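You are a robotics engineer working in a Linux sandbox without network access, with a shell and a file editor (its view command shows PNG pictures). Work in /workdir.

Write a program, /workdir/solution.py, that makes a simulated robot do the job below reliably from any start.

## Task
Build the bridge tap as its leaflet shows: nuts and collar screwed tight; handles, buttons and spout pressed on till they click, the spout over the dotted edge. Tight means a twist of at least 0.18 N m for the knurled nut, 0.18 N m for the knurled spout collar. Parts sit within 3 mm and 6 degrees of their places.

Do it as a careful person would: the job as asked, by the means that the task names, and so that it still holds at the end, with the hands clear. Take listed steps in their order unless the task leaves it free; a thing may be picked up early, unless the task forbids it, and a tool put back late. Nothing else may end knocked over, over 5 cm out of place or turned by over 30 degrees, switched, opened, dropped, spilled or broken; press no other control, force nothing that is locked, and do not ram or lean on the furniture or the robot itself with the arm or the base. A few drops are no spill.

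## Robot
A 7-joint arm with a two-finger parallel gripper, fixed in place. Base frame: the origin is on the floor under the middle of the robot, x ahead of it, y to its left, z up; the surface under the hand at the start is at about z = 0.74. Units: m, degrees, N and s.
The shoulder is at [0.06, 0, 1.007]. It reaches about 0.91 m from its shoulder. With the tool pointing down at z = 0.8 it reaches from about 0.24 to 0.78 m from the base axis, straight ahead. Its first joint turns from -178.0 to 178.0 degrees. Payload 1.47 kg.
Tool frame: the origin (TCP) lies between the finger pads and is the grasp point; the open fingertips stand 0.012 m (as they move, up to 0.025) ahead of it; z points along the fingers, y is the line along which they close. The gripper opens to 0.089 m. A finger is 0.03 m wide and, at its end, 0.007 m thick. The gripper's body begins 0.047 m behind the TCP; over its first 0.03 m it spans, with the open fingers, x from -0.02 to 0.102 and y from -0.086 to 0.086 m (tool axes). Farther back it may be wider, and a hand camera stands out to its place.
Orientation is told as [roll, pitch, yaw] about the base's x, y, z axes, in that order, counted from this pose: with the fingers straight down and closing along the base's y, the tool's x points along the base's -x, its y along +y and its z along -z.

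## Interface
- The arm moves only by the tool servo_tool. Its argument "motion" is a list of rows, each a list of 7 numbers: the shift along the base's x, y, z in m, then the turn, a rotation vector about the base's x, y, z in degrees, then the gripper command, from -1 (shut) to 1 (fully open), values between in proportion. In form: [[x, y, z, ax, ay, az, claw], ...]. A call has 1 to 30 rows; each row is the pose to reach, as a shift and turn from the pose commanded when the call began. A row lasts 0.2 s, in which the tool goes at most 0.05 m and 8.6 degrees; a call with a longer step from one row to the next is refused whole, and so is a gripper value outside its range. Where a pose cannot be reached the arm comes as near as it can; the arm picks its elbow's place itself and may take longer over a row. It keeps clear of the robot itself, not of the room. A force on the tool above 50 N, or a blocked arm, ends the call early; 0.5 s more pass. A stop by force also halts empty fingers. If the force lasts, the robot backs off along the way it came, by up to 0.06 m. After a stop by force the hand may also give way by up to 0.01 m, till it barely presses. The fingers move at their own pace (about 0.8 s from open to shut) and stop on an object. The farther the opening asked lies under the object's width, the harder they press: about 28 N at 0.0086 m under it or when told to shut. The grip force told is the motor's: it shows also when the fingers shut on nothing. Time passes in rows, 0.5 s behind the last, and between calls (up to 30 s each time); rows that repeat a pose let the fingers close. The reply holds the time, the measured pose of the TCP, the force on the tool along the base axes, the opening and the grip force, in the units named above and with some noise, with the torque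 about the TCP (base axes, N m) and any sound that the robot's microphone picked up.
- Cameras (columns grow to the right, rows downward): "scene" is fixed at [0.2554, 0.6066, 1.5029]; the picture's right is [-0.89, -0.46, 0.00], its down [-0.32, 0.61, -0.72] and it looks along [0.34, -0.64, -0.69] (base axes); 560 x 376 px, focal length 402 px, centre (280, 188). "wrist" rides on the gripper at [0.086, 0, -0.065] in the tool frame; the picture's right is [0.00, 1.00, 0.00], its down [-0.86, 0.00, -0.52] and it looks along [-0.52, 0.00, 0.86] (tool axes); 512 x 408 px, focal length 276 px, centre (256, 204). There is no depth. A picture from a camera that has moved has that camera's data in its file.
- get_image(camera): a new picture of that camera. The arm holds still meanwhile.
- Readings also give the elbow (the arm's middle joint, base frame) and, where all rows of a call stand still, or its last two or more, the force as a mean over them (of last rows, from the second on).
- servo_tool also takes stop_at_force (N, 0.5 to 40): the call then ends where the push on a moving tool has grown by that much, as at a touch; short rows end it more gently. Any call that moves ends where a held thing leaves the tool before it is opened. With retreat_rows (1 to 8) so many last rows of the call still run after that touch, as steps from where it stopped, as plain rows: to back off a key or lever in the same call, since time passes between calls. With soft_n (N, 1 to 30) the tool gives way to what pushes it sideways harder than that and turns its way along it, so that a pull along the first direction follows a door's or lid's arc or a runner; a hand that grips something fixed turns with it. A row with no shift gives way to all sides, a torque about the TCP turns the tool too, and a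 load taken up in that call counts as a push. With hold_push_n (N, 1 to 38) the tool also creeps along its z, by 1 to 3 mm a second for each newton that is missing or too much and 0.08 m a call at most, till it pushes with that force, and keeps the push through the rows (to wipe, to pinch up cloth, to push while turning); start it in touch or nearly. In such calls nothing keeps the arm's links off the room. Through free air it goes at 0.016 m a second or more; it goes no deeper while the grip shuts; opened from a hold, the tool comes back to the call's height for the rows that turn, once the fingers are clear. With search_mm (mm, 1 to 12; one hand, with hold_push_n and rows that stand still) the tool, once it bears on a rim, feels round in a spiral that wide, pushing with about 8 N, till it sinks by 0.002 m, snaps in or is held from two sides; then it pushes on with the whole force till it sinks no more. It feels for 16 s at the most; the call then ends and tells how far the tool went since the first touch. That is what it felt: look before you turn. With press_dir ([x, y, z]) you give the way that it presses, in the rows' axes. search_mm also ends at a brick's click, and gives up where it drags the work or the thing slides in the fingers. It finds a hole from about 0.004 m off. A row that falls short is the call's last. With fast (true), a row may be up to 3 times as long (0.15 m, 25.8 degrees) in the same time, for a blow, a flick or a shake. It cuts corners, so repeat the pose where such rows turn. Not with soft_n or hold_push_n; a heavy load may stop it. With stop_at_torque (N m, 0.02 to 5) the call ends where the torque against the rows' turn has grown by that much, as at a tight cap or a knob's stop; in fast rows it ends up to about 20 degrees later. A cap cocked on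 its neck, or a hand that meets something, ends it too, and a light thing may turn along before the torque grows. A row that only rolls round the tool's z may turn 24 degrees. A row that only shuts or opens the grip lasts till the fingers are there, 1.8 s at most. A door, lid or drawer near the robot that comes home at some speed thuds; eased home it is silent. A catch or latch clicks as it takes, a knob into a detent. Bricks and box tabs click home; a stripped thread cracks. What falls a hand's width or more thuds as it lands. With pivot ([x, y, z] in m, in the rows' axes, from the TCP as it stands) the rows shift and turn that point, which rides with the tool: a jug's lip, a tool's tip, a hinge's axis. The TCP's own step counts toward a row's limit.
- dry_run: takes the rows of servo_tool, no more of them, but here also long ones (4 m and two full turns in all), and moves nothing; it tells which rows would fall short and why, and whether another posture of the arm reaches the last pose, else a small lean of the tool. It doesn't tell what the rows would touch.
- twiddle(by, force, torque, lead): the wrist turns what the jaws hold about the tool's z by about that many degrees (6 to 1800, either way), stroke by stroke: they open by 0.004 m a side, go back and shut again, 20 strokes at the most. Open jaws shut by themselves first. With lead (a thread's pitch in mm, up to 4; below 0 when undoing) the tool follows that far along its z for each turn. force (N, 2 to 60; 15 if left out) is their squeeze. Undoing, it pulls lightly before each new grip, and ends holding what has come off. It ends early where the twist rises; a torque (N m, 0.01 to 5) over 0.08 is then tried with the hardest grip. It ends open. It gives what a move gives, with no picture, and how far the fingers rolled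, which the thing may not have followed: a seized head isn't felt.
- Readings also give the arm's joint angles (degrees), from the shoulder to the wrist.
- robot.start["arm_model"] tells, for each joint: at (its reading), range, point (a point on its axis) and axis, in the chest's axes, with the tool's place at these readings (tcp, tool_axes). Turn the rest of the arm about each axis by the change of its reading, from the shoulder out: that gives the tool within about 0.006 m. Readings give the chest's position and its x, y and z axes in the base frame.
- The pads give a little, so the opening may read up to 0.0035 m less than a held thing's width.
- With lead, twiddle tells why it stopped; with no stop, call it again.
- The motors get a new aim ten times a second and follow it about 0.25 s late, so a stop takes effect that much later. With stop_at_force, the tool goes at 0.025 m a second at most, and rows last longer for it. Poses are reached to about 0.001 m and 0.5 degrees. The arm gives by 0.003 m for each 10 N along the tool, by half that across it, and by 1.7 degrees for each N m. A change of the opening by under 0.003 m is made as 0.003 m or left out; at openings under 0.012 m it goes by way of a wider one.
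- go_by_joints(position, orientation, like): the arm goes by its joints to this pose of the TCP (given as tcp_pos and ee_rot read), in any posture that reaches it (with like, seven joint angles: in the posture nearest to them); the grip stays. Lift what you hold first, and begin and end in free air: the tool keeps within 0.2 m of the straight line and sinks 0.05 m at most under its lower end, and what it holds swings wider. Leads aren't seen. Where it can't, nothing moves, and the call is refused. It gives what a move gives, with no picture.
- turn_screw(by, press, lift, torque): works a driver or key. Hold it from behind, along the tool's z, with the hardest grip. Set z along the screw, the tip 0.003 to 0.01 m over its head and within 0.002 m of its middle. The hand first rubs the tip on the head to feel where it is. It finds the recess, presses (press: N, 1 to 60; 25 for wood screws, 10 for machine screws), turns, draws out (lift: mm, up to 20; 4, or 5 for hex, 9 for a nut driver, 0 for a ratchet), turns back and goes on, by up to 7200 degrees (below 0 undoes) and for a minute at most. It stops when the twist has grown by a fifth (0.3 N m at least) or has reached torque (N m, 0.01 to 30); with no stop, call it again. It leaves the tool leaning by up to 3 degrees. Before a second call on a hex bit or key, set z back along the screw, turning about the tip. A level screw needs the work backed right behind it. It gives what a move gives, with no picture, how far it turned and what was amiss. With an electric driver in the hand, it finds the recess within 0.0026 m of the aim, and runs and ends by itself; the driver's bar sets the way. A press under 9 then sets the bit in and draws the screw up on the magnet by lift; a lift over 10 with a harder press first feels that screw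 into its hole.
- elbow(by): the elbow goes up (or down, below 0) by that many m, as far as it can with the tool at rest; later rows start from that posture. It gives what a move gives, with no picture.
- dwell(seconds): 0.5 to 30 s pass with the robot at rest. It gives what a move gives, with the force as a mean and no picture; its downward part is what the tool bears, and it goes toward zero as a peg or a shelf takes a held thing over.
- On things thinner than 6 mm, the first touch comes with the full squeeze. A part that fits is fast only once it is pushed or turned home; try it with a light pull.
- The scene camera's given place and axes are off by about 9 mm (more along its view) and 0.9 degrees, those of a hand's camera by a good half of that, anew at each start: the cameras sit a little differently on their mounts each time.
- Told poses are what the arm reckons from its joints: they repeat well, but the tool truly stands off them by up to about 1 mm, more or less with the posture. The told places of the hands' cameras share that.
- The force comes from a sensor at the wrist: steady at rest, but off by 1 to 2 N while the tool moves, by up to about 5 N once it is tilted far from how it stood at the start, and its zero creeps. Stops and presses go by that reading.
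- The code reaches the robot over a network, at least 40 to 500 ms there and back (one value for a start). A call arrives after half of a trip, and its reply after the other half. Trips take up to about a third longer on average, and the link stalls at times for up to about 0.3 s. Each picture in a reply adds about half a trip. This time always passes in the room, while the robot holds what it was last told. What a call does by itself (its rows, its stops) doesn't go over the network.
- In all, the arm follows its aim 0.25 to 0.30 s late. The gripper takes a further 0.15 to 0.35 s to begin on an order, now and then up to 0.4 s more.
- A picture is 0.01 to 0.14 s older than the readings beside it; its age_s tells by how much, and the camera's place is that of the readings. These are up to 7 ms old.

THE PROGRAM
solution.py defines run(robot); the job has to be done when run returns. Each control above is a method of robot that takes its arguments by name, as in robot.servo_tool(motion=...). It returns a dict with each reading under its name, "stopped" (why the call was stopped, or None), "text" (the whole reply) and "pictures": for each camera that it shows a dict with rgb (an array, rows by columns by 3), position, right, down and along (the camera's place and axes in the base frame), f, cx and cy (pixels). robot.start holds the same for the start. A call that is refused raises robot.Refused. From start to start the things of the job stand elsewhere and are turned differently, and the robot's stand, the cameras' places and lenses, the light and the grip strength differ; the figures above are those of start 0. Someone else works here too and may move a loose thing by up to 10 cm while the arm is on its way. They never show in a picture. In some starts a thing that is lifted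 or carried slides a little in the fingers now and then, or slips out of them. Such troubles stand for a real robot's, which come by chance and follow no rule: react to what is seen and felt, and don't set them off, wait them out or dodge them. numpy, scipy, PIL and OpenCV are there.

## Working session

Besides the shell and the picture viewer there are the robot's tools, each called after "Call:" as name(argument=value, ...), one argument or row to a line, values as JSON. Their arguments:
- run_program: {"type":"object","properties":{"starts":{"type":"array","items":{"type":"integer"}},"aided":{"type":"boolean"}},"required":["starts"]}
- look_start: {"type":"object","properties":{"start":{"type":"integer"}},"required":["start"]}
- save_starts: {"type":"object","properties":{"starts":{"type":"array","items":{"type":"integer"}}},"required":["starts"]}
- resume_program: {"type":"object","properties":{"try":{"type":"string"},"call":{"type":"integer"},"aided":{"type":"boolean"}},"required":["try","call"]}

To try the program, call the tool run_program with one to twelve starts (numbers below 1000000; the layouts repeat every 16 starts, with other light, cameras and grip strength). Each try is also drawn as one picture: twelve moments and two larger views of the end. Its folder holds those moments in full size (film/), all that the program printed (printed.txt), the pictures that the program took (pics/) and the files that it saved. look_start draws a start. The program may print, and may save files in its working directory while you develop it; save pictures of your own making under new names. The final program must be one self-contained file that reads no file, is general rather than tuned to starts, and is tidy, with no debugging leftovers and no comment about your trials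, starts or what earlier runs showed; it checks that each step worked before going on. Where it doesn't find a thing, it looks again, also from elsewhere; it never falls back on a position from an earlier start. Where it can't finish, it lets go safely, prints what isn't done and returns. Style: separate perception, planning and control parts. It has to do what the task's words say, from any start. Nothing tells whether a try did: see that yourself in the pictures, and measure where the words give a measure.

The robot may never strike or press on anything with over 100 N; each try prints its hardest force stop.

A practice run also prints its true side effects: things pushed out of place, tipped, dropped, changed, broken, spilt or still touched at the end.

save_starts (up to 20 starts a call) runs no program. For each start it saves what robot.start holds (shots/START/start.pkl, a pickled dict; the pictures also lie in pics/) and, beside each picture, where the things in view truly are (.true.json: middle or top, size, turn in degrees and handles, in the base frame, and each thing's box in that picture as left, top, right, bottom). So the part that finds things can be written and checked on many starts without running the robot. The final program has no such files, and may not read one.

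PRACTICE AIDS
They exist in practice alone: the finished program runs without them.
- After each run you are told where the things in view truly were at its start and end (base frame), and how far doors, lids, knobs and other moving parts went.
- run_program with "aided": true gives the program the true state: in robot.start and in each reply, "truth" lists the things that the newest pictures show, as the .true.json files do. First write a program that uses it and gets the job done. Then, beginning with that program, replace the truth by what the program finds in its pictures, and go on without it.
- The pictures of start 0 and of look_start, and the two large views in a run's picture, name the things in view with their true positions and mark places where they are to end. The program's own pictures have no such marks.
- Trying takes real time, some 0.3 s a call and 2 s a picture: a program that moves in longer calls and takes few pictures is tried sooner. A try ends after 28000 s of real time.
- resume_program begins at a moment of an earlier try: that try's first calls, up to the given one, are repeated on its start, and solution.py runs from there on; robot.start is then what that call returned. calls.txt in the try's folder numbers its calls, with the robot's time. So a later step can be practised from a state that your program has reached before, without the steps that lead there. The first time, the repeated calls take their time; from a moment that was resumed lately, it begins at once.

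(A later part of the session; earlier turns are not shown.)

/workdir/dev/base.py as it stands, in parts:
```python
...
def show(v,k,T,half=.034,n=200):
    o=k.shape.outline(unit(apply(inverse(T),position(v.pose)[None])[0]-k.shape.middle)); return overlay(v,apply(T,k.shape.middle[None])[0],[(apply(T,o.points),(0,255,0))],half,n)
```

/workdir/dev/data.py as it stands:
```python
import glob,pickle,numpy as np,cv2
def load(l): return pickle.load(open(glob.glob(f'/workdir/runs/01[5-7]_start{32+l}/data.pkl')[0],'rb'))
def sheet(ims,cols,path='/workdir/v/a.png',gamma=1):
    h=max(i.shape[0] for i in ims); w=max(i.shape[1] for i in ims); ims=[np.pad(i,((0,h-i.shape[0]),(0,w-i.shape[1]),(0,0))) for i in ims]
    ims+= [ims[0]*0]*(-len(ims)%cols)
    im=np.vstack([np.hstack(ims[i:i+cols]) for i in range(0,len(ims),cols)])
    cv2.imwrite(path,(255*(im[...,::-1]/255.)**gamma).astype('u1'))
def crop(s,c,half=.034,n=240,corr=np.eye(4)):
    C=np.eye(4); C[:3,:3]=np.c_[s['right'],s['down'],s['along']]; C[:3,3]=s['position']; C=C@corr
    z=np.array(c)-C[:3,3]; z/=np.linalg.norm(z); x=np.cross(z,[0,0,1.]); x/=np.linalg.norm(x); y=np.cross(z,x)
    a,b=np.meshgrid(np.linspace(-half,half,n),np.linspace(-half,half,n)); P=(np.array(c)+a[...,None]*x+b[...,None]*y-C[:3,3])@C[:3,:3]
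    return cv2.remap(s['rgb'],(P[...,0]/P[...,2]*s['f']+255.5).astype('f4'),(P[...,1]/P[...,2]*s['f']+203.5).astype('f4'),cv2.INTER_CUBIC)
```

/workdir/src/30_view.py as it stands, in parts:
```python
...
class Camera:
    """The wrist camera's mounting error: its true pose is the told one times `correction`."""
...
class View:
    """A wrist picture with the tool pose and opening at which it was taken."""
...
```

```bash
cd /workdir; cat src/80_observer.py src/90_job.py; cat dev/harness.py dev/base.py solution.py
```

```text
class Observer:
    """Takes the camera to where it can see, and keeps the scene up to date."""

    OVERVIEW = [(0, 0), (-0.1, -0.3), (0.12, -0.3), (0.16, 0), (0.12, 0.28), (-0.1, 0.3), (-0.14, 0)]

    def __init__(self, mover):
        self.mover = mover
        self.arm, self.paths, self.scene = mover.arm, mover.paths, mover.scene
        self.camera = Camera()

    def snap(self):
        return View(self.arm.picture(), self.camera, self.arm.pose, self.arm.opening)

    def look(self, target, distance, slant, count=1, subject=None, earlier=()):
        """Pictures of the target from up to `count` different sides."""
        if not self.arm.held and self.arm.asked_opening < FULL_OPENING:
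            self.arm.open_to(FULL_OPENING)
        views, sights = [], [unit(target - position(view.pose)) for view in earlier]
        for _ in range(count + 2):
            tool = self.paths.viewpoint(target, distance, self.arm.points(), self.arm.joints, sights, slant, subject)
            if tool is None or len(views) == count:
                break
            sights.append(unit(target - apply(tool, CAMERA_PLACE[None])[0]))
            if self.paths.route(self.arm.joints, tool, self.arm.points(), self.scene.solids()) is not None:
                self.mover.travel(tool)
                views.append(self.snap())
        return views

    def look_over(self, frame, places, distance):
        return [view for x, y in places for view in self.look(position(frame @ shift(x, y)), distance, 5)]

    def survey(self):
        """Finds the tap, then everything around it, and calibrates the camera on the way."""
        self.arm.rise(max(0, self.scene.unknown_below + 0.07 - self.arm.pose[2, 3]))
        self.scene.body, views = self._find_body()
        views += self.look_over(self.scene.body, self.OVERVIEW, 0.4)
        self.scene.body, _ = fit_body(views, self.scene.body, (6, 4, 2), (0.008, 0.008, 0.008, 3))
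        self.scene.map_fixtures(views)
        self.scene.unknown_below = self.scene.board[2, 3] + 0.06
        near = self.look(position(self.scene.body @ shift(z=0.11)), 0.18, 33, 3)
        for side, slant in product((RED_SIDE, BLUE_SIDE), (10, 35)):
            near += self.look(position(self.scene.body @ shift(0, side * MM, 0.11)), 0.15, slant, earlier=near[-3:])
        self.scene.body, share = calibrate(self.camera, near, self.scene.body)
        if share < 0.3:
            raise Setback("the pictures of the tap's body don't agree")
        self.scene.map_fixtures(views)
        self.scene.map_parts(views)
        self.scene.unknown_below = 0

    def _find_body(self):
        """Looks first where the scene camera points, then all over the arm's reach."""
        fixed = self.arm.robot.start["pictures"]["scene"]
        eye, along = np.array(fixed["position"]), np.array(fixed["along"])
        first = eye + along * (NOMINAL_BOARD_HEIGHT - eye[2]) / along[2]
        ring = position(turn(Z, [0, -30, 30, -60, 60, -15, 15, -45, 45]) @ shift(0.62, 0, NOMINAL_BOARD_HEIGHT))
        views = []
        for target in [first, first, *ring]:
            views += self.look(target, 0.4, 15, earlier=views[-1:])
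            body = find_body(views[-3:], NOMINAL_BOARD_HEIGHT)
            if body is not None:
                return body, views
        raise Setback("the tap's body is not to be seen")

    def find(self, kind):
        """A loose part of that kind, looked at from close by just now."""
        for spread in (1, 1.6, None):
            for _ in range(8):
                likely = [part for part in self.scene.loose if part.kind is kind
                          or not part.views and part.evidence.get(kind, 0) > 0.5 * part.evidence.get(part.kind, 0)]
                if not likely:
                    break
                part = self.inspect(min(likely, key=lambda part: (
                    part.kind is not kind, tilt_of(part.pose) / 300 + norm(part.middle - self.paths.kinematics.shoulder))))
                if part and part.kind is kind:
                    return part
            if spread:
                self.sweep(spread)
        raise Unfinished(f"no {kind.name} is to be found")

    def sweep(self, spread):
        """Looks over the board and its surroundings once more, from lower down."""
        lengthwise = np.linspace(-0.34, 0.34, 5) * np.sqrt(spread)
        places = [(-0.12 * spread, y) for y in lengthwise] + [(0.11, y) for y in lengthwise[::-1]]
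        self.scene.map_parts(self.look_over(self.scene.board, places, 0.26 * np.sqrt(spread)))

    def inspect(self, guess):
        """Looks at a part from three sides; returns what truly lies there, if anything does."""
        if guess.kind is SPOUT:
            guess.views = self.look(guess.middle, 0.24, 40, 3, guess)
            guess.pose, share = fit_part(SPOUT, guess.views, guess.pose, [0.004] * 3 + [2] * 3, (8, 5, 3, 2, 1.5))
            return guess
        views = self.look(guess.middle, 0.16, 30, 3, guess)
        if not views:
            raise Setback(f"the camera can't get near the {guess.kind.name}")
        self.scene.loose.remove(guess)
        part = self.scene.identify(views, guess.middle)
        if part:
            part.views = views
            self.scene.refine(part, views)
            self.scene.loose.append(part)
        self.scene.map_parts(views)
        return part if part in self.scene.loose else None

    def confirm(self, part):
        """A last look at a part from the standoff: it must still be there."""
        view = self.snap()
        if part.kind is SPOUT:
            return
        shown = [evidence(part.kind.shape, part.pose[None], each, 0.001)[0] for each in [view] + part.views]
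        if view.shows(part.middle[None], self.scene.standing(part))[0] and shown[0] < 0.3 * np.mean(shown[1:]):
            self.scene.loose.remove(part)
            self.scene.map_parts([view])
            raise Setback(f"the {part.kind.name} is no longer where it was")
        self.scene.refine(part, part.views + [view])

    def locate_body(self, view):
        """Refines the body's pose on one picture, taken from the posture in which the arm is to work."""
        hiding = [solid for part in self.scene.mounted for solid in moved(part.solids, self.scene.body)]
        if self.arm.held:
            hiding += moved(self.arm.held.solids, view.tool)
        body, share = fit_body([view], self.scene.body, (4, 3, 2, 1.5), (0.002, 0.002, 0.0001, 0.5), hiding)
        if share < 0.3:
            raise Setback("the tap's body is not where it was")
        self.scene.body = body

    def locate_held(self, view):
        """Finds how the held part has slid in the fingers; it must still be held straight and well."""
        held = self.arm.held
        pose, _ = locate_held(held.kind, held.pose, view)
        change = step_between(inverse(self.arm.grasp.pose), pose)
        held.pose = pose
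        if abs(change[4]) > 8:
            raise Setback(f"the {held.kind.name} has swung in the fingers")
        held.pose = placed_at(inverse(self.arm.grasp.pose), position(pose))

# ======================================================================================
# Job
# ======================================================================================

LET_GO, PRESS, CLICK, SCREW = "let go", "press", "click", "screw"


@dataclass(eq=False)
class Step:
    """One part to mount. Measures are in millimetres; heights are those of the part's foot over the board."""
    kind: Kind
    side: float
    tips: float          # how high above its foot the fingertips take the part
    brink: float         # where it would stand on top instead of going in or over
    home: float
    fastening: str
    yaw: float = 0.0

    @property
    def name(self):
        return f"{self.kind.name} ({ {RED_SIDE: 'red side', MIDDLE: 'middle', BLUE_SIDE: 'blue side'}[self.side]})"

    @property
    def place(self):
        return shift(0, self.side * MM, self.home * MM) @ turn(Z, self.yaw)


def both_sides(red_kind, blue_kind, *measures):
    return [Step(red_kind, RED_SIDE, *measures), Step(blue_kind, BLUE_SIDE, *measures)]


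LEAFLET = [*both_sides(SEAT, SEAT, 4.5, 114, 82, LET_GO),
           *both_sides(RED_CARTRIDGE, BLUE_CARTRIDGE, 32, 114, 92, PRESS),
           *both_sides(NUT, NUT, 2, 113.5, 104, SCREW),
           *both_sides(SHROUD, SHROUD, 3, 117, 100, LET_GO),
           *both_sides(HANDLE, HANDLE, 23.5, 146, 130, CLICK),
           *both_sides(RED_BUTTON, BLUE_BUTTON, 6.5, 158, 152, CLICK),
           Step(BUSH, MIDDLE, 6.5, 124, 110, LET_GO),
           Step(COLLAR, MIDDLE, 8, 123, 114, SCREW),
           Step(SPOUT, MIDDLE, 0, 135, 95, CLICK, yaw=180)]


class Builder:
    """Works through the leaflet."""

    TRIES = 6
    HOVER = 0.04
    TIGHT = 0.26           # N m, with a margin over what the task asks
    THREAD_PITCH = 1.5     # mm
    PECKS = np.concatenate([[np.zeros(3)]] + [radius * MM * turn(Z, np.arange(count) * 360 / count)[:, :3, 0]
                                              for radius, count in ((0.8, 6), (1.6, 10), (2.5, 12))])

    def __init__(self, robot):
        kinematics = Kinematics(robot.start)
        self.scene = Scene()
        self.arm = Arm(robot, kinematics)
        self.paths = Pathfinder(kinematics, self.scene)
        self.grasps = GraspPlanner(self.paths)
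        self.mover = Mover(self.arm, self.paths)
        self.observer = Observer(self.mover)
        self.to_do = list(LEAFLET)

    def build(self):
        self.keep_trying(self.observer.survey)
        while self.to_do:
            step = self.to_do[0]
            self.keep_trying(self.mount, step)
            print(f"mounted: {step.name}")
            self.to_do.pop(0)

    def keep_trying(self, action, *arguments):
        for _ in range(self.TRIES):
            try:
                return action(*arguments)
            except Setback as setback:
                print(f"trying again, as {setback}")
                self.recover()
        raise Unfinished("too many tries went wrong")

    def recover(self):
        """Gets the hand clear and empty."""
        try:
            if self.arm.held:
                self.arm.rise(0.03)
                self.arm.check_hold()
                self.lay_aside()
        except Setback:
            pass
        if not self.arm.held:
            self.arm.open_to(self.arm.opening + 0.008)
            self.arm.withdraw(0.04)

    def lay_aside(self):
        held = self.arm.held
        attitude = turn(X, 90) @ shift(y=0.012) if held.kind is SPOUT else np.eye(4)
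        place = self.grasps.free_place(held.kind, attitude, replace(self.arm.grasp, pose=inverse(held.pose)))
        if place is None:
            raise Unfinished(f"there is no room to put the {held.kind.name} down")
        self.carry_to(place)

    def mount(self, step):
        self.fetch(step)
        line = self.hover_over(step)
        self.insert(step, line)
        self.fasten(step, line)
        self.scene.mounted.append(Part(step.kind, step.place))
        self.verify(step)

    # Fetching

    def fetch(self, step):
        """Gets the step's part into the hand, first standing it within easy reach if need be."""
        for _ in range(6):
            part = self.observer.find(step.kind)
            if step.kind is SPOUT:
                grasp = self.grasps.slanted(part, self.scene.body @ step.place)
            else:
                grasp = self.grasps.upright(part, step.tips * MM, self.arm.joints) if part.stands else None
            if grasp:
                return self.pick(part, grasp)
            self.restand(part)
        raise Setback(f"the {step.kind.name} won't stand")

    def pick(self, part, grasp):
        self.arm.open_to(grasp.opening)
        self.mover.travel(part.pose @ grasp.pose @ shift(z=-GraspPlanner.STANDOFF))
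        self.observer.confirm(part)
        self.mover.take(part, grasp)

    def restand(self, part):
        """Puts the part, or else a thing that is in the way of it, down on open ground."""
        plan = self.grasps.restanding(part)
        if plan is None:
            part = self.observer.inspect(self.hindrance(part))
            plan = part and self.grasps.restanding(part)
        if plan is None:
            raise Setback("a part that is in the way can't be moved")
        grasp, place = plan
        self.pick(part, grasp)
        self.carry_to(place)

    def hindrance(self, part):
        """The loose thing without which the part could be taken."""
        loose = self.scene.loose
        others = [other for other in loose if other is not part
                  and distance_to(other.solids, part.middle, 1) < (0.3 if other.kind is SPOUT else 0.07)]
        try:
            for other in sorted(others, key=lambda other: other.kind is SPOUT):
                self.scene.loose = [each for each in loose if each is not other]
                if self.grasps.restanding(part):
                    return other
        finally:
            self.scene.loose = loose
        raise Unfinished(f"the {part.kind.name} is out of reach")

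    def carry_to(self, place):
        self.mover.travel(shift(z=GraspPlanner.STANDOFF) @ place @ inverse(self.arm.held.pose))
        self.mover.put_down(place)

    # Mounting

    def hover_over(self, step):
        """Brings the held part over its place; returns the tool pose at which the part would be home."""
        lift = (step.brink - step.home) * MM + self.HOVER
        sunk = self.release_height(step) - step.home * MM
        place = self.grasps.mounting_pose(step.kind, self.arm.grasp, shift(z=sunk) @ self.scene.body @ step.place,
                                          lift - sunk, self.arm.joints)
        if place is None:
            raise Setback(f"the hand has no room to mount the {step.name}")
        place = inverse(self.scene.body) @ shift(z=-sunk) @ place
        self.mover.travel(shift(z=lift) @ self.scene.body @ place @ self.arm.grasp.pose)
        view = self.observer.snap()
        self.observer.locate_held(view)
        self.observer.locate_body(view)
        return self.scene.body @ place @ inverse(self.arm.held.pose)

    @staticmethod
    def release_height(step):
        """How low the fingers can bring the part: one that goes into a socket drops the rest of the way."""
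        return (step.brink - step.tips if step.kind in (SEAT, BUSH) else step.home) * MM

    def insert(self, step, home):
        """Lowers the part into or over its socket, trying a little to the sides where it stands on the brink."""
        brink = shift(z=(step.brink - step.home) * MM) @ home
        lowest = home[2, 3] + self.release_height(step) - step.home * MM - 0.002
        self.arm.settle(placed_at(home, position(home) + (self.arm.pose[2, 3] - home[2, 3]) * Z))
        if self.arm.steer(shift(z=0.004) @ brink, 0.004, guard=4, hold=3):
            raise Setback(f"the {step.kind.name} touched too early")
        for peck in self.PECKS:
            self.arm.settle(shift_by(peck + 0.002 * Z) @ brink)
            self.arm.feel_down(self.arm.pose[2, 3] - lowest, 0.0015)
            self.arm.check_hold()
            if self.arm.pose[2, 3] < brink[2, 3] - 0.0022:
                return
            self.arm.slide(shift(z=brink[2, 3] + 0.002 - self.arm.pose[2, 3]) @ self.arm.aim, 0.004, hold=3)
        raise Setback(f"the {step.kind.name} won't go on")

    def fasten(self, step, home):
        opening, fast = self.arm.grasp.opening, True
        if step.fastening == SCREW:
            fast = self.arm.screw(self.TIGHT, self.THREAD_PITCH, 8) is not None
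        else:
            if step.fastening != LET_GO:
                fast = self.arm.press(32, home[2, 3] - 0.003)
            self.arm.open_to(opening)
        self.arm.withdraw(GraspPlanner.STANDOFF)
        if not fast and step.fastening != SCREW and step.kind is not SPOUT:
            self.press_on_top(step)

    def press_on_top(self, step):
        """Presses a part home with the shut fingertips."""
        top = position(self.scene.body @ step.place) + (step.kind.shape.points[:, 2].max() + tip_reach(0)) * Z
        self.arm.open_to(0)
        self.arm.settle(placed_at(self.arm.pose, top + 0.025 * Z))
        self.arm.feel_down(0.027)
        self.arm.press(40, top[2] - 0.003)
        height = self.arm.pose[2, 3] - top[2]
        self.arm.withdraw(0.03)
        print("top", height)

    def verify(self, step):
        self.observer.look(position(self.scene.body @ step.place) + 0.01 * Z, 0.15, 5 if step.kind in (SEAT, BUSH) else 45)


def run(robot):
    builder = Builder(robot)
    try:
        builder.build()
    except Unfinished as reason:
        print(f"stopped, as {reason}; not done: {', '.join(step.name for step in builder.to_do)}")
# development wrapper: runs src/*.py with tracing and saves every view
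import sys,glob,pickle,time,traceback,functools,os
G=globals()
for f in sorted(glob.glob('/workdir/src/*.py')): exec(compile(open(f).read(),f,'exec'),G)
np.set_printoptions(precision=1,suppress=True,linewidth=200)
S=dict(shots=[],b=None,truth={},calls=0,depth=0)
def fmt(v):
    if isinstance(v,Part): return '<%s %s tilt %.0f %s>'%(v.kind.name,(v.middle*1e3).round(1),tilt_of(v.pose),' '.join('%s:%.0f'%(k.name[-4:],e) for k,e in sorted(v.evidence.items(),key=lambda x:-x[1])[:2]))
    if isinstance(v,(Step,Kind)): return v.name
    if isinstance(v,Grasp): return '<g w%.0f/%.0f lean %.0f>'%(v.width*1e3,v.opening*1e3,lean_of(v.pose))
    if isinstance(v,View): return 'view'
    if isinstance(v,np.ndarray) and v.shape==(4,4): return '%s t%.0f y%.0f'%((position(v)*1e3).round(1),tilt_of(v),yaw_of(v))
    if isinstance(v,np.ndarray): return '' if v.size==7 else str((v*1e3).round(1))
    if isinstance(v,(tuple,list)): return '('+', '.join(map(fmt,v))+')'
    if isinstance(v,float): return '%.4f'%v
    return str(v)
def state():
    a=S['b'].arm; r=a.reading
    return 'tcp %s w%.1f F%s'%((position(a.pose)*1e3).round(1),a.opening*1e3,a.force.round(0))
def trace(cls,name,st=False):
    f=getattr(cls,name)
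    @functools.wraps(f)
    def g(self,*a,**k):
        t=time.process_time(); c=S['calls']
        try: r=f(self,*a,**k)
        except (Setback,Unfinished) as e:
            print('#%d %ds %s(%s) !! %s | %s'%(S['calls'],S['b'].arm.reading['time_s'],name,', '.join(map(fmt,a)),e,state())); raise
        print('#%d %ds %s(%s) -> %s %s%s'%(S['calls'],S['b'].arm.reading['time_s'],name,', '.join(map(fmt,a)),fmt(r) if r is not None else '',state() if st else '',' cpu%.0f'%(time.process_time()-t) if time.process_time()-t>4 else '')); return r
    setattr(cls,name,g)
for n in('feel_down','press','screw','grip'): trace(Arm,n,True)
for n in('upright','restanding','slanted'): trace(GraspPlanner,n)
for n in('inspect','sweep','survey'): trace(Observer,n)
for n in('hover_over','hindrance'): trace(Builder,n)
trace(Mover,'put_down',True)
_snap=Observer.snap
def snap(self):
    v=_snap(self); fr=[f.name for f in traceback.extract_stack() if '/src/' in f.filename]; b=S['b']
    tag=[n for n in fr if n not in('look','look_over','keep_trying','build','run','mount','fetch')]
    S['shots'].append(dict(S['pic'],tag='/'.join(tag),tool=v.tool,opening=v.opening,truth=S['last_truth'],step=len(LEAFLET)-len(b.to_do),corr=self.camera.correction.copy(),body=b.scene.body,call=S['calls'],
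        held=b.arm.held and (b.arm.held.kind.name,b.arm.held.pose.copy()),joints=b.arm.joints)); return v
Observer.snap=snap
def true_near(p,name=None):
    T=[t for t in S['last_truth'] or [] if not t['name'].startswith('tap ')]
    if not T: return ''
    t=min(T,key=lambda t:norm(np.array(t['centre'])-p)); return 'true %s d%s tilt %s z %s'%(t['name'],((np.array(t['centre'])-p)*1e3).round(1),t.get('tilt'),t.get('foot_top_z'))
def after(cls,name,msg):
    f=getattr(cls,name)
    def g(self,*a,**k):
        b=S['b']; pre=(b.scene.body,b.arm.held and b.arm.held.pose.copy())
        try: return f(self,*a,**k)
        finally: print('   ',name,msg(b,pre,*a))
    setattr(cls,name,g)
K=np.array([1e3,1e3,1e3,1,1,1])
after(Observer,'locate_body',lambda b,pre,v:step_between(pre[0],b.scene.body)*K)
after(Observer,'locate_held',lambda b,pre,v:'%s %s'%(step_between(pre[1],b.arm.held.pose)*K,true_near(apply(v.tool,b.arm.held.middle[None])[0])))
after(Observer,'confirm',lambda b,pre,p:fmt(p)+true_near(p.middle))
after(Builder,'verify',lambda b,pre,s:true_near(apply(b.scene.body@s.place,s.kind.shape.middle[None])[0]))
class Spy:
    def __init__(s,r): s.r=r; s.start=r.start; s.Refused=r.Refused
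    def __getattr__(s,n):
        def g(**k):
            S['calls']+=1
            try: r=getattr(s.r,n)(**k)
            except s.r.Refused as e: print('   REFUSED',n,str(e)[:200]); raise
            if n=='get_image': S['pic']=r['pictures']['wrist']; S['last_truth']=r.get('truth')
            h=[l for l in r['text'].splitlines() if l.startswith('heard') or 'out of reach' in l]
            if h or (r.get('stopped') and 'as much as was asked' not in r['stopped']): print('   #%d'%S['calls'],n,r.get('stopped'),h,r.get('fingers rolled',''))
            return r
        return g
_init=Builder.__init__
def init(self,robot): _init(self,robot); S['b']=self
Builder.__init__=init
_run=run
def run(robot):
    out=sys.stdout; sys.stdout=open('log.txt','w',buffering=1); err=''
    try: _run(Spy(robot))
    except Exception as e: traceback.print_exc(file=sys.stdout); err=repr(e)
    finally:
        pickle.dump(dict(shots=S['shots'],start=robot.start),open('data.pkl','wb')); sys.stdout=out
        L=open('log.txt').read().splitlines(); print('mounted',sum(l.startswith('mounted') for l in L),'retries',sum(l.startswith('trying') for l in L),[l[:100] for l in L if l.startswith('stopped')],err)
import sys,glob,time,pickle
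sys.path.insert(0,'/workdir/dev')
def _load(names,g):
    for f in sorted(glob.glob('/workdir/src/*.py')):
        if int(f.split('/')[-1][:2]) in names: exec(compile(open(f).read(),f,'exec'),g)
_load(range(100),globals())
from data import *
np.set_printoptions(precision=3,suppress=True,linewidth=170)
def views(d,cam,tag): return [View(s,cam,s['tool'],s['opening']) for s in d['shots'] if s['tag'].startswith(tag)]
def overlay(v,c,pts,half=.034,n=260,g=.75):
    C=v.pose; z=unit(c-position(C)); x=unit(np.cross(z,Z)); y=np.cross(z,x)
    a,b=np.meshgrid(np.linspace(-half,half,n),np.linspace(-half,half,n))
    im=cv2.remap(v.rgb,v.project(c+a[...,None]*x+b[...,None]*y).astype('f4'),None,cv2.INTER_CUBIC); im=(255*np.clip(im,0,1)**g).astype('u1')
    for P,col in pts:
        r=P-position(C); r=r*(norm(c-position(C))/(r@z))[:,None]; uv=(np.c_[r@x,r@y]+half)/(2*half)*(n-1)
        for u in uv: cv2.circle(im,tuple(np.round(u*16).astype(int).tolist()),10,col,-1,cv2.LINE_AA,4)
    return im
KIND={'valve seat':SEAT,'red tap cartridge':RED_CARTRIDGE,'blue tap cartridge':BLUE_CARTRIDGE,'knurled nut':NUT,'valve shroud':SHROUD,'cross handle':HANDLE,'red index button':RED_BUTTON,'blue index button':BLUE_BUTTON,'spout bush':BUSH,'knurled spout collar':COLLAR}
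def calibrated(l):
    d=load(l); cam=Camera(); cam.correction,d['body']=pickle.load(open('/workdir/v/cal.pkl','rb'))[l]; return d,cam
def truth_at(s,t):
    "the true entry for part t when picture s was taken (it may have been moved)"
    c=[u for u in s['truth'] if u['name']==t['name'] and norm(np.subtract(u['centre'],t['centre']))<.003]
    return c[0] if c else None
def ground_of(B): return [s.moved(B) for s in(box((-900,900),(-900,900),(-112,-12)),box((-125,125),(-370,370),(-40,0)),box((-54,54),(-129,129),(0,50)))]
def show(v,k,T,half=.034,n=200):
    o=k.shape.outline(unit(apply(inverse(T),position(v.pose)[None])[0]-k.shape.middle)); return overlay(v,apply(T,k.shape.middle[None])[0],[(apply(T,o.points),(0,255,0))],half,n)
exec(compile(open('/workdir/dev/harness.py').read(),'/workdir/dev/harness.py','exec'))
```

```bash
cd /workdir; cat dev/data.py; sed -n '/mounted: knurled nut (red/,$p' runs/018_start54/log.txt | cut -c1-230 | head -70
```

```text
import glob,pickle,numpy as np,cv2
def load(l): return pickle.load(open(glob.glob(f'/workdir/runs/01[5-7]_start{32+l}/data.pkl')[0],'rb'))
def sheet(ims,cols,path='/workdir/v/a.png',gamma=1):
    h=max(i.shape[0] for i in ims); w=max(i.shape[1] for i in ims); ims=[np.pad(i,((0,h-i.shape[0]),(0,w-i.shape[1]),(0,0))) for i in ims]
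    ims+= [ims[0]*0]*(-len(ims)%cols)
    im=np.vstack([np.hstack(ims[i:i+cols]) for i in range(0,len(ims),cols)])
    cv2.imwrite(path,(255*(im[...,::-1]/255.)**gamma).astype('u1'))
def crop(s,c,half=.034,n=240,corr=np.eye(4)):
    C=np.eye(4); C[:3,:3]=np.c_[s['right'],s['down'],s['along']]; C[:3,3]=s['position']; C=C@corr
    z=np.array(c)-C[:3,3]; z/=np.linalg.norm(z); x=np.cross(z,[0,0,1.]); x/=np.linalg.norm(x); y=np.cross(z,x)
    a,b=np.meshgrid(np.linspace(-half,half,n),np.linspace(-half,half,n)); P=(np.array(c)+a[...,None]*x+b[...,None]*y-C[:3,3])@C[:3,:3]
    return cv2.remap(s['rgb'],(P[...,0]/P[...,2]*s['f']+255.5).astype('f4'),(P[...,1]/P[...,2]*s['f']+203.5).astype('f4'),cv2.INTER_CUBIC)
mounted: knurled nut (red side)
#358 682s inspect(<knurled nut [ 603.9 -426.3  754.5] tilt 39  nut:151 roud:26>) -> <knurled nut [ 604.  -426.1  755.2] tilt 36  nut:188 roud:-8> 
#358 682s restanding(<knurled nut [ 604.  -426.1  755.2] tilt 36  nut:188 roud:-8>) -> (<g w37/51 lean 23>, [471.1 309.7 739.7] t0 y-146) 
    confirm <knurled nut [ 604.  -426.1  755.3] tilt 36  nut:188 roud:-8>true knurled nut d[-1.   0.1  0.7] tilt 35 z [0.735, 0.776]
#371 703s grip(knurled nut, <g w37/51 lean 23>) ->  tcp [ 601.9 -434.5  779. ] w36.8 F[-0.  0. -0.]
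#379 722s feel_down(0.0085) -> True tcp [475.  302.5 770.7] w36.8 F[-1.  0.  1.]
#381 725s put_down([471.1 309.7 739.7] t0 y-146) ->  tcp [485.1 286.2 817.3] w50.8 F[-0.  0.  0.]
#391 738s inspect(<knurled nut [470.9 309.3 747. ] tilt 0  nut:inf>) -> <knurled nut [471.1 308.4 746.2] tilt 0  nut:215 llar:-4> 
#391 738s upright(<knurled nut [471.1 308.4 746.2] tilt 0  nut:215 llar:-4>, 0.0020, ) -> <g w37/51 lean 0> 
    confirm <knurled nut [471.1 308.3 746.2] tilt 0  nut:215 llar:-4>true knurled nut d[-0.1 -0.3  0.8] tilt 0 z [0.74, 0.753]
#404 758s grip(knurled nut, <g w37/51 lean 0>) ->  tcp [470.8 308.3 766.5] w36.8 F[-0.  0.  0.]
    locate_held [-1.4  0.   1.6  0.   0.   0. ] true knurled nut d[0.1 0.8 0.9] tilt 0 z [0.906, 0.919]
    locate_body [ 0.3 -0.1 -0.   0.   0.  -0.1]
#410 767s hover_over(knurled nut (blue side)) -> [ 641.5 -138.6  883.6] t180 y60 
trying again, as the knurled nut touched too early
#419 786s feel_down(0.0091) -> False tcp [472.2 310.5 766.9] w36.8 F[-1.  0.  0.]
#421 790s put_down([471.1 309.7 739.7] t0 y-75) ->  tcp [472.1 310.2 816.9] w50.8 F[-0.  0. -0.]
#434 807s inspect(<knurled nut [470.9 309.8 745.5] tilt 0  nut:inf>) -> <knurled nut [471.9 309.9 746.2] tilt 0  nut:207 llar:-2> 
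#434 807s upright(<knurled nut [471.9 309.9 746.2] tilt 0  nut:207 llar:-2>, 0.0020, ) -> <g w37/51 lean 0> 
    confirm <knurled nut [471.9 309.9 746.2] tilt 0  nut:207 llar:-2>true knurled nut d[0.1 0.1 0.8] tilt 0 z [0.74, 0.753]
#447 827s grip(knurled nut, <g w37/51 lean 0>) ->  tcp [471.6 310.  765.9] w36.0 F[-0. -0.  0.]
    locate_held [-1.4  0.   1.6  0.   0.   0. ] true knurled nut d[0.7 1.3 2.1] tilt 0 z [0.906, 0.919]
    locate_body [-0.2 -0.1  0.   0.   0.   0. ]
#453 836s hover_over(knurled nut (blue side)) -> [ 641.3 -138.7  883.7] t180 y60 
trying again, as the knurled nut touched too early
#464 858s feel_down(0.0091) -> False tcp [472.4 310.1 766.5] w36.0 F[-0.  0.  0.]
#466 862s put_down([471.1 309.7 739.7] t0 y-75) ->  tcp [472.4 310.  817.2] w50.0 F[-0.  0.  0.]
#479 879s inspect(<knurled nut [471.1 309.5 745.1] tilt 0  nut:inf>) -> <knurled nut [473.5 310.3 746.2] tilt 0  nut:211 llar:-8> 
#479 879s upright(<knurled nut [473.5 310.3 746.2] tilt 0  nut:211 llar:-8>, 0.0020, ) -> <g w37/51 lean 0> 
    confirm <knurled nut [473.5 310.2 746.2] tilt 0  nut:211 llar:-8>true knurled nut d[ 0.5 -0.2  0.8] tilt 0 z [0.74, 0.753]
#492 899s grip(knurled nut, <g w37/51 lean 0>) ->  tcp [473.2 309.9 765.6] w36.8 F[-1.  0.  0.]
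    locate_held [-2.2  0.   2.3  0.   0.   0. ] true knurled nut d[1.6 1.7 2.7] tilt 1 z [0.906, 0.92]
    locate_body [ 0.2  0.1  0.   0.   0.  -0. ]
#498 909s hover_over(knurled nut (blue side)) -> [ 641.9 -137.9  884.4] t180 y60 
trying again, as the knurled nut touched too early
#509 931s feel_down(0.0082) -> False tcp [472.6 311.  767.9] w36.8 F[-1.  0. -0.]
#511 935s put_down([471.1 309.7 739.7] t0 y-90) ->  tcp [473.4 310.9 817.9] w51.2 F[-1.  0. -0.]
#524 952s inspect(<knurled nut [470.5 309.8 745.8] tilt 0  nut:inf>) -> <knurled nut [473.8 311.1 746.2] tilt 0  nut:212 llar:-6> 
#524 952s upright(<knurled nut [473.8 311.1 746.2] tilt 0  nut:212 llar:-6>, 0.0020, ) -> <g w37/51 lean 0> 
    confirm <knurled nut [473.9 311.1 746.2] tilt 0  nut:212 llar:-6>true knurled nut d[ 0.1 -0.1  0.8] tilt 0 z [0.74, 0.753]
#537 972s grip(knurled nut, <g w37/51 lean 0>) ->  tcp [473.6 311.5 765.8] w36.4 F[-1.  1.  0.]
    locate_held [-3.8  0.   3.   0.   0.   0. ] true knurled nut d[2.9 1.9 3.7] tilt 0 z [0.906, 0.92]
    locate_body [-0.1 -0.1  0.   0.   0.  -0. ]
#543 981s hover_over(knurled nut (blue side)) -> [ 643.4 -137.3  885.1] t180 y45 
trying again, as the knurled nut touched too early
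#554 1001s feel_down(0.0088) -> False tcp [473.8 311.5 768.1] w36.4 F[-1.  0. -0.]
#556 1005s put_down([471.1 309.7 739.7] t0 y-90) ->  tcp [473.7 311.2 818.9] w50.4 F[-1.  0. -0.]
#569 1022s inspect(<knurled nut [470.4 309.6 745.3] tilt 0  nut:inf>) -> <knurled nut [474.2 311.3 746.2] tilt 0  nut:217 llar:1> 
#569 1022s upright(<knurled nut [474.2 311.3 746.2] tilt 0  nut:217 llar:1>, 0.0020, ) -> <g w37/51 lean 0> 
    confirm <knurled nut [474.2 311.3 746.2] tilt 0  nut:217 llar:1>true knurled nut d[-0.2 -0.3  0.8] tilt 0 z [0.74, 0.753]
#582 1042s grip(knurled nut, <g w37/51 lean 0>) ->  tcp [473.4 311.  766.3] w36.0 F[-1.  1.  0.]
    locate_held [-1.5  0.   2.1  0.   0.   0. ] true knurled nut d[1.  0.7 2.5] tilt 0 z [0.905, 0.918]
    locate_body [-0.   0.2  0.   0.   0.   0. ]
#588 1049s hover_over(knurled nut (blue side)) -> [ 641.5 -138.5  884.2] t180 y60 
trying again, as the knurled nut touched too early
#597 1067s feel_down(0.0080) -> False tcp [472.  310.1 767.9] w36.0 F[-1.  1. -0.]
#599 1071s put_down([471.1 309.7 739.7] t0 y-105) ->  tcp [472.3 309.9 818.1] w50.0 F[-1.  1. -0.]
#612 1089s inspect(<knurled nut [470.7 309.5 746. ] tilt 0  nut:inf>) -> <knurled nut [472.8 310.  746.2] tilt 0  nut:216 llar:-4> 
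#612 1089s upright(<knurled nut [472.8 310.  746.2] tilt 0  nut:216 llar:-4>, 0.0020, ) -> <g w37/51 lean 0> 
    confirm <knurled nut [472.7 310.  746.2] tilt 0  nut:216 llar:-4>true knurled nut d[ 0.3 -0.   0.8] tilt 0 z [0.74, 0.753]
#625 1108s grip(knurled nut, <g w37/51 lean 0>) ->  tcp [472.3 310.4 766. ] w36.4 F[-1.  1.  0.]
    locate_held [-1.9  0.   1.7  0.   0.   0. ] true knurled nut d[1.3 1.6 2.5] tilt 0 z [0.906, 0.919]
    locate_body [ 0.  0.  0.  0.  0. -0.]
#631 1117s hover_over(knurled nut (blue side)) -> [ 641.7 -138.1  883.8] t180 y60 
trying again, as the knurled nut touched too early
#642 1138s feel_down(0.0084) -> False tcp [473.  310.7 767.4] w36.4 F[-1.  0. -0.]
#644 1142s put_down([471.1 309.7 739.7] t0 y-105) ->  tcp [472.6 311.1 817.4] w50.8 F[-1.  0. -0.]
stopped, as too many tries went wrong; not done: knurled nut (blue side), valve shroud (red side), valve shroud (blue side), cross handle (red side), cross handle (blue side), red button (red side), blue button (blue side), spout 
```

```bash
cd /workdir; python3 - <<'E'
import pickle
d=pickle.load(open('runs/018_start50/data.pkl','rb'))
for i,s in enumerate(d['shots']):
    if s['held'] or 'verify' in s['tag']: print(i,s['tag'],s['step'],s['call'],s['held'] and s['held'][0])
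print(d['shots'][-1]['truth'][:3])
E
grep -n "locate_held" runs/018_start5*/log.txt | cut -c1-200
```

```text
19 hover_over 0 75 valve seat
20 verify 0 89 None
25 hover_over 1 122 valve seat
26 verify 1 134 None
31 hover_over 2 160 red cartridge
32 verify 2 198 None
37 hover_over 3 225 blue cartridge
38 verify 3 264 None
43 hover_over 4 295 knurled nut
44 verify 4 313 None
49 hover_over 5 343 knurled nut
50 verify 5 361 None
55 hover_over 6 393 valve shroud
56 verify 6 407 None
61 hover_over 7 438 valve shroud
62 verify 7 452 None
67 hover_over 8 479 cross handle
68 verify 8 500 None
76 hover_over 9 565 cross handle
77 verify 9 583 None
82 hover_over 10 611 red button
83 verify 10 626 None
88 hover_over 11 658 blue button
89 verify 11 675 None
98 hover_over 12 737 spout bush
99 verify 12 750 None
104 hover_over 13 780 spout collar
105 verify 13 794 None
110 hover_over 14 832 spout
111 verify 14 921 None
[{'name': 'valve seat', 'centre': [0.639, 0.04, 0.839], 'size': [0.024, 0.024, 0.01], 'yaw': -142.0, 'tilt': 0, 'foot_top_z': [0.834, 0.844]}, {'name': 'red tap cartridge', 'centre': [0.639, 0.04, 0.871], 'size': [0.024, 0.024, 0.054], 'yaw': 109.0, 'tilt': 0, 'foot_top_z': [0.844, 0.897]}, {'name': 'valve shroud', 'centre': [0.639, 0.041, 0.865], 'size': [0.044, 0.044, 0.027], 'yaw': -172.0, 'tilt': 0, 'foot_top_z': [0.852, 0.879]}]
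runs/018_start50/log.txt:6:    locate_held [-0.3  0.   1.5  0.   0.   0. ] true valve seat d[ 0.6  0.1 -0.3] tilt 0 z [0.905, 0.915]
runs/018_start50/log.txt:16:    locate_held [-1.2  0.   0.2  0.   0.   0. ] true valve seat d[ 0.5 -1.2  0.5] tilt 0 z [0.907, 0.917]
runs/018_start50/log.txt:26:    locate_held [1.4 0.  2.5 0.  0.  0. ] true red tap cartridge d[-0.7 -0.8 -0.7] tilt 3 z [0.902, 0.957]
runs/018_start50/log.txt:40:    locate_held [-0.8  0.  -0.3  0.   0.   0. ] true blue tap cartridge d[ 0.1 -1.4 -0.8] tilt 0 z [0.906, 0.96]
runs/018_start50/log.txt:54:    locate_held [-3.9  0.   3.1  0.   0.   0. ] true knurled nut d[2.2 3.1 3. ] tilt 0 z [0.905, 0.918]
runs/018_start50/log.txt:66:    locate_held [-2.7  0.   2.6  0.   0.   0. ] true knurled nut d[1.2 2.  2.2] tilt 0 z [0.905, 0.918]
runs/018_start50/log.txt:78:    locate_held [-0.6  0.  -0.6  0.   0.   0. ] true valve shroud d[-0.1  0.1 -0.6] tilt 0 z [0.909, 0.936]
runs/018_start50/log.txt:88:    locate_held [ 0.3  0.  -1.1  0.   0.   0. ] true valve shroud d[ 0.4  0.3 -0.7] tilt 0 z [0.909, 0.936]
runs/018_start50/log.txt:98:    locate_held [-0.1  0.   0.1  0.   0.   0. ] true cross handle d[-0.3 -0.3 -1. ] tilt 0 z [0.937, 0.965]
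runs/018_start50/log.txt:117:    locate_held [0.6 0.  0.3 0.  0.  0. ] true cross handle d[ 0.  -0.7 -0.7] tilt 0 z [0.937, 0.965]
runs/018_start50/log.txt:129:    locate_held [-0.2  0.  -0.1  0.   0.   0. ] true red index button d[-0.1  0.8  0.4] tilt 0 z [0.951, 0.967]
runs/018_start50/log.txt:141:    locate_held [-1.3  0.  -0.   0.   0.   0. ] true blue index button d[-0.4 -2.1  0.2] tilt 0 z [0.951, 0.967]
runs/018_start50/log.txt:160:    locate_held [-3.   0.   2.1  0.   0.   0. ] true spout bush d[1.4 2.8 2.8] tilt 0 z [0.918, 0.93]
runs/018_start50/log.txt:170:    locate_held [-1.8  0.   1.4  0.   0.   0. ] true knurled spout collar d[ 1.3 -1.3  0.2] tilt 0 z [0.915, 0.936]
runs/018_start50/log.txt:182:    locate_held [-6.7 -0.  -1.6  0.   0.   0. ] true swan neck spout d[-2.3 -6.3  0.9] tilt 3 z [0.925, 1.144]
runs/018_start54/log.txt:6:    locate_held [-1.9  0.   1.8  0.   0.   0. ] true valve seat d[ 2.4 -0.4  2. ] tilt 1 z [0.906, 0.916]
runs/018_start54/log.txt:16:    locate_held [-4.3  0.   3.4  0.   0.   0. ] true valve seat d[ 0.2 -4.1  3.8] tilt 0 z [0.906, 0.916]
runs/018_start54/log.txt:26:    locate_held [-2.5  0.   1.7  0.   0.   0. ] true red tap cartridge d[1.9 0.4 2.1] tilt 0 z [0.906, 0.96]
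runs/018_start54/log.txt:40:    locate_held [-0.8  0.   0.1  0.   0.   0. ] true blue tap cartridge d[-0.6 -0.8 -0.7] tilt 0 z [0.906, 0.959]
runs/018_start54/log.txt:60:    locate_held [-2.2  0.   2.7  0.   0.   0. ] true knurled nut d[0.9 2.4 3.1] tilt 1 z [0.905, 0.919]
runs/018_start54/log.txt:78:    locate_held [-1.4  0.   1.6  0.   0.   0. ] true knurled nut d[0.1 0.8 0.9] tilt 0 z [0.906, 0.919]
runs/018_start54/log.txt:88:    locate_held [-1.4  0.   1.6  0.   0.   0. ] true knurled nut d[0.7 1.3 2.1] tilt 0 z [0.906, 0.919]
runs/018_start54/log.txt:98:    locate_held [-2.2  0.   2.3  0.   0.   0. ] true knurled nut d[1.6 1.7 2.7] tilt 1 z [0.906, 0.92]
runs/018_start54/log.txt:108:    locate_held [-3.8  0.   3.   0.   0.   0. ] true knurled nut d[2.9 1.9 3.7] tilt 0 z [0.906, 0.92]
runs/018_start54/log.txt:118:    locate_held [-1.5  0.   2.1  0.   0.   0. ] true knurled nut d[1.  0.7 2.5] tilt 0 z [0.905, 0.918]
runs/018_start54/log.txt:128:    locate_held [-1.9  0.   1.7  0.   0.   0. ] true knurled nut d[1.3 1.6 2.5] tilt 0 z [0.906, 0.919]
```

```bash
cd /workdir; cat > dev/t_held.py <<'E'
from base import *
KN={k.name:k for k in SMALL_KINDS+[SPOUT]}
def held_shots(paths):
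    for p in paths:
        d=pickle.load(open(p,'rb'))
        for s in d['shots']:
            if s['held'] and 'hover' in s['tag']:
                cam=Camera(); cam.correction=s['corr']
                yield s,View(s,cam,s['tool'],s['opening']),KN[s['held'][0]],s['held'][1]
if __name__=='__main__':
    ims=[]
    for s,v,k,T in list(held_shots(['runs/018_start50/data.pkl'])):
        if s['step'] in (0,2,4,6,8,10,12,13,14):
            ims.append(show(v,k,v.tool@T,.04,330))
    sheet(ims,3)
E
cd dev && ln -sfn ../runs runs && OMP_NUM_THREADS=1 python3 t_held.py
```

```text
(no output)
```

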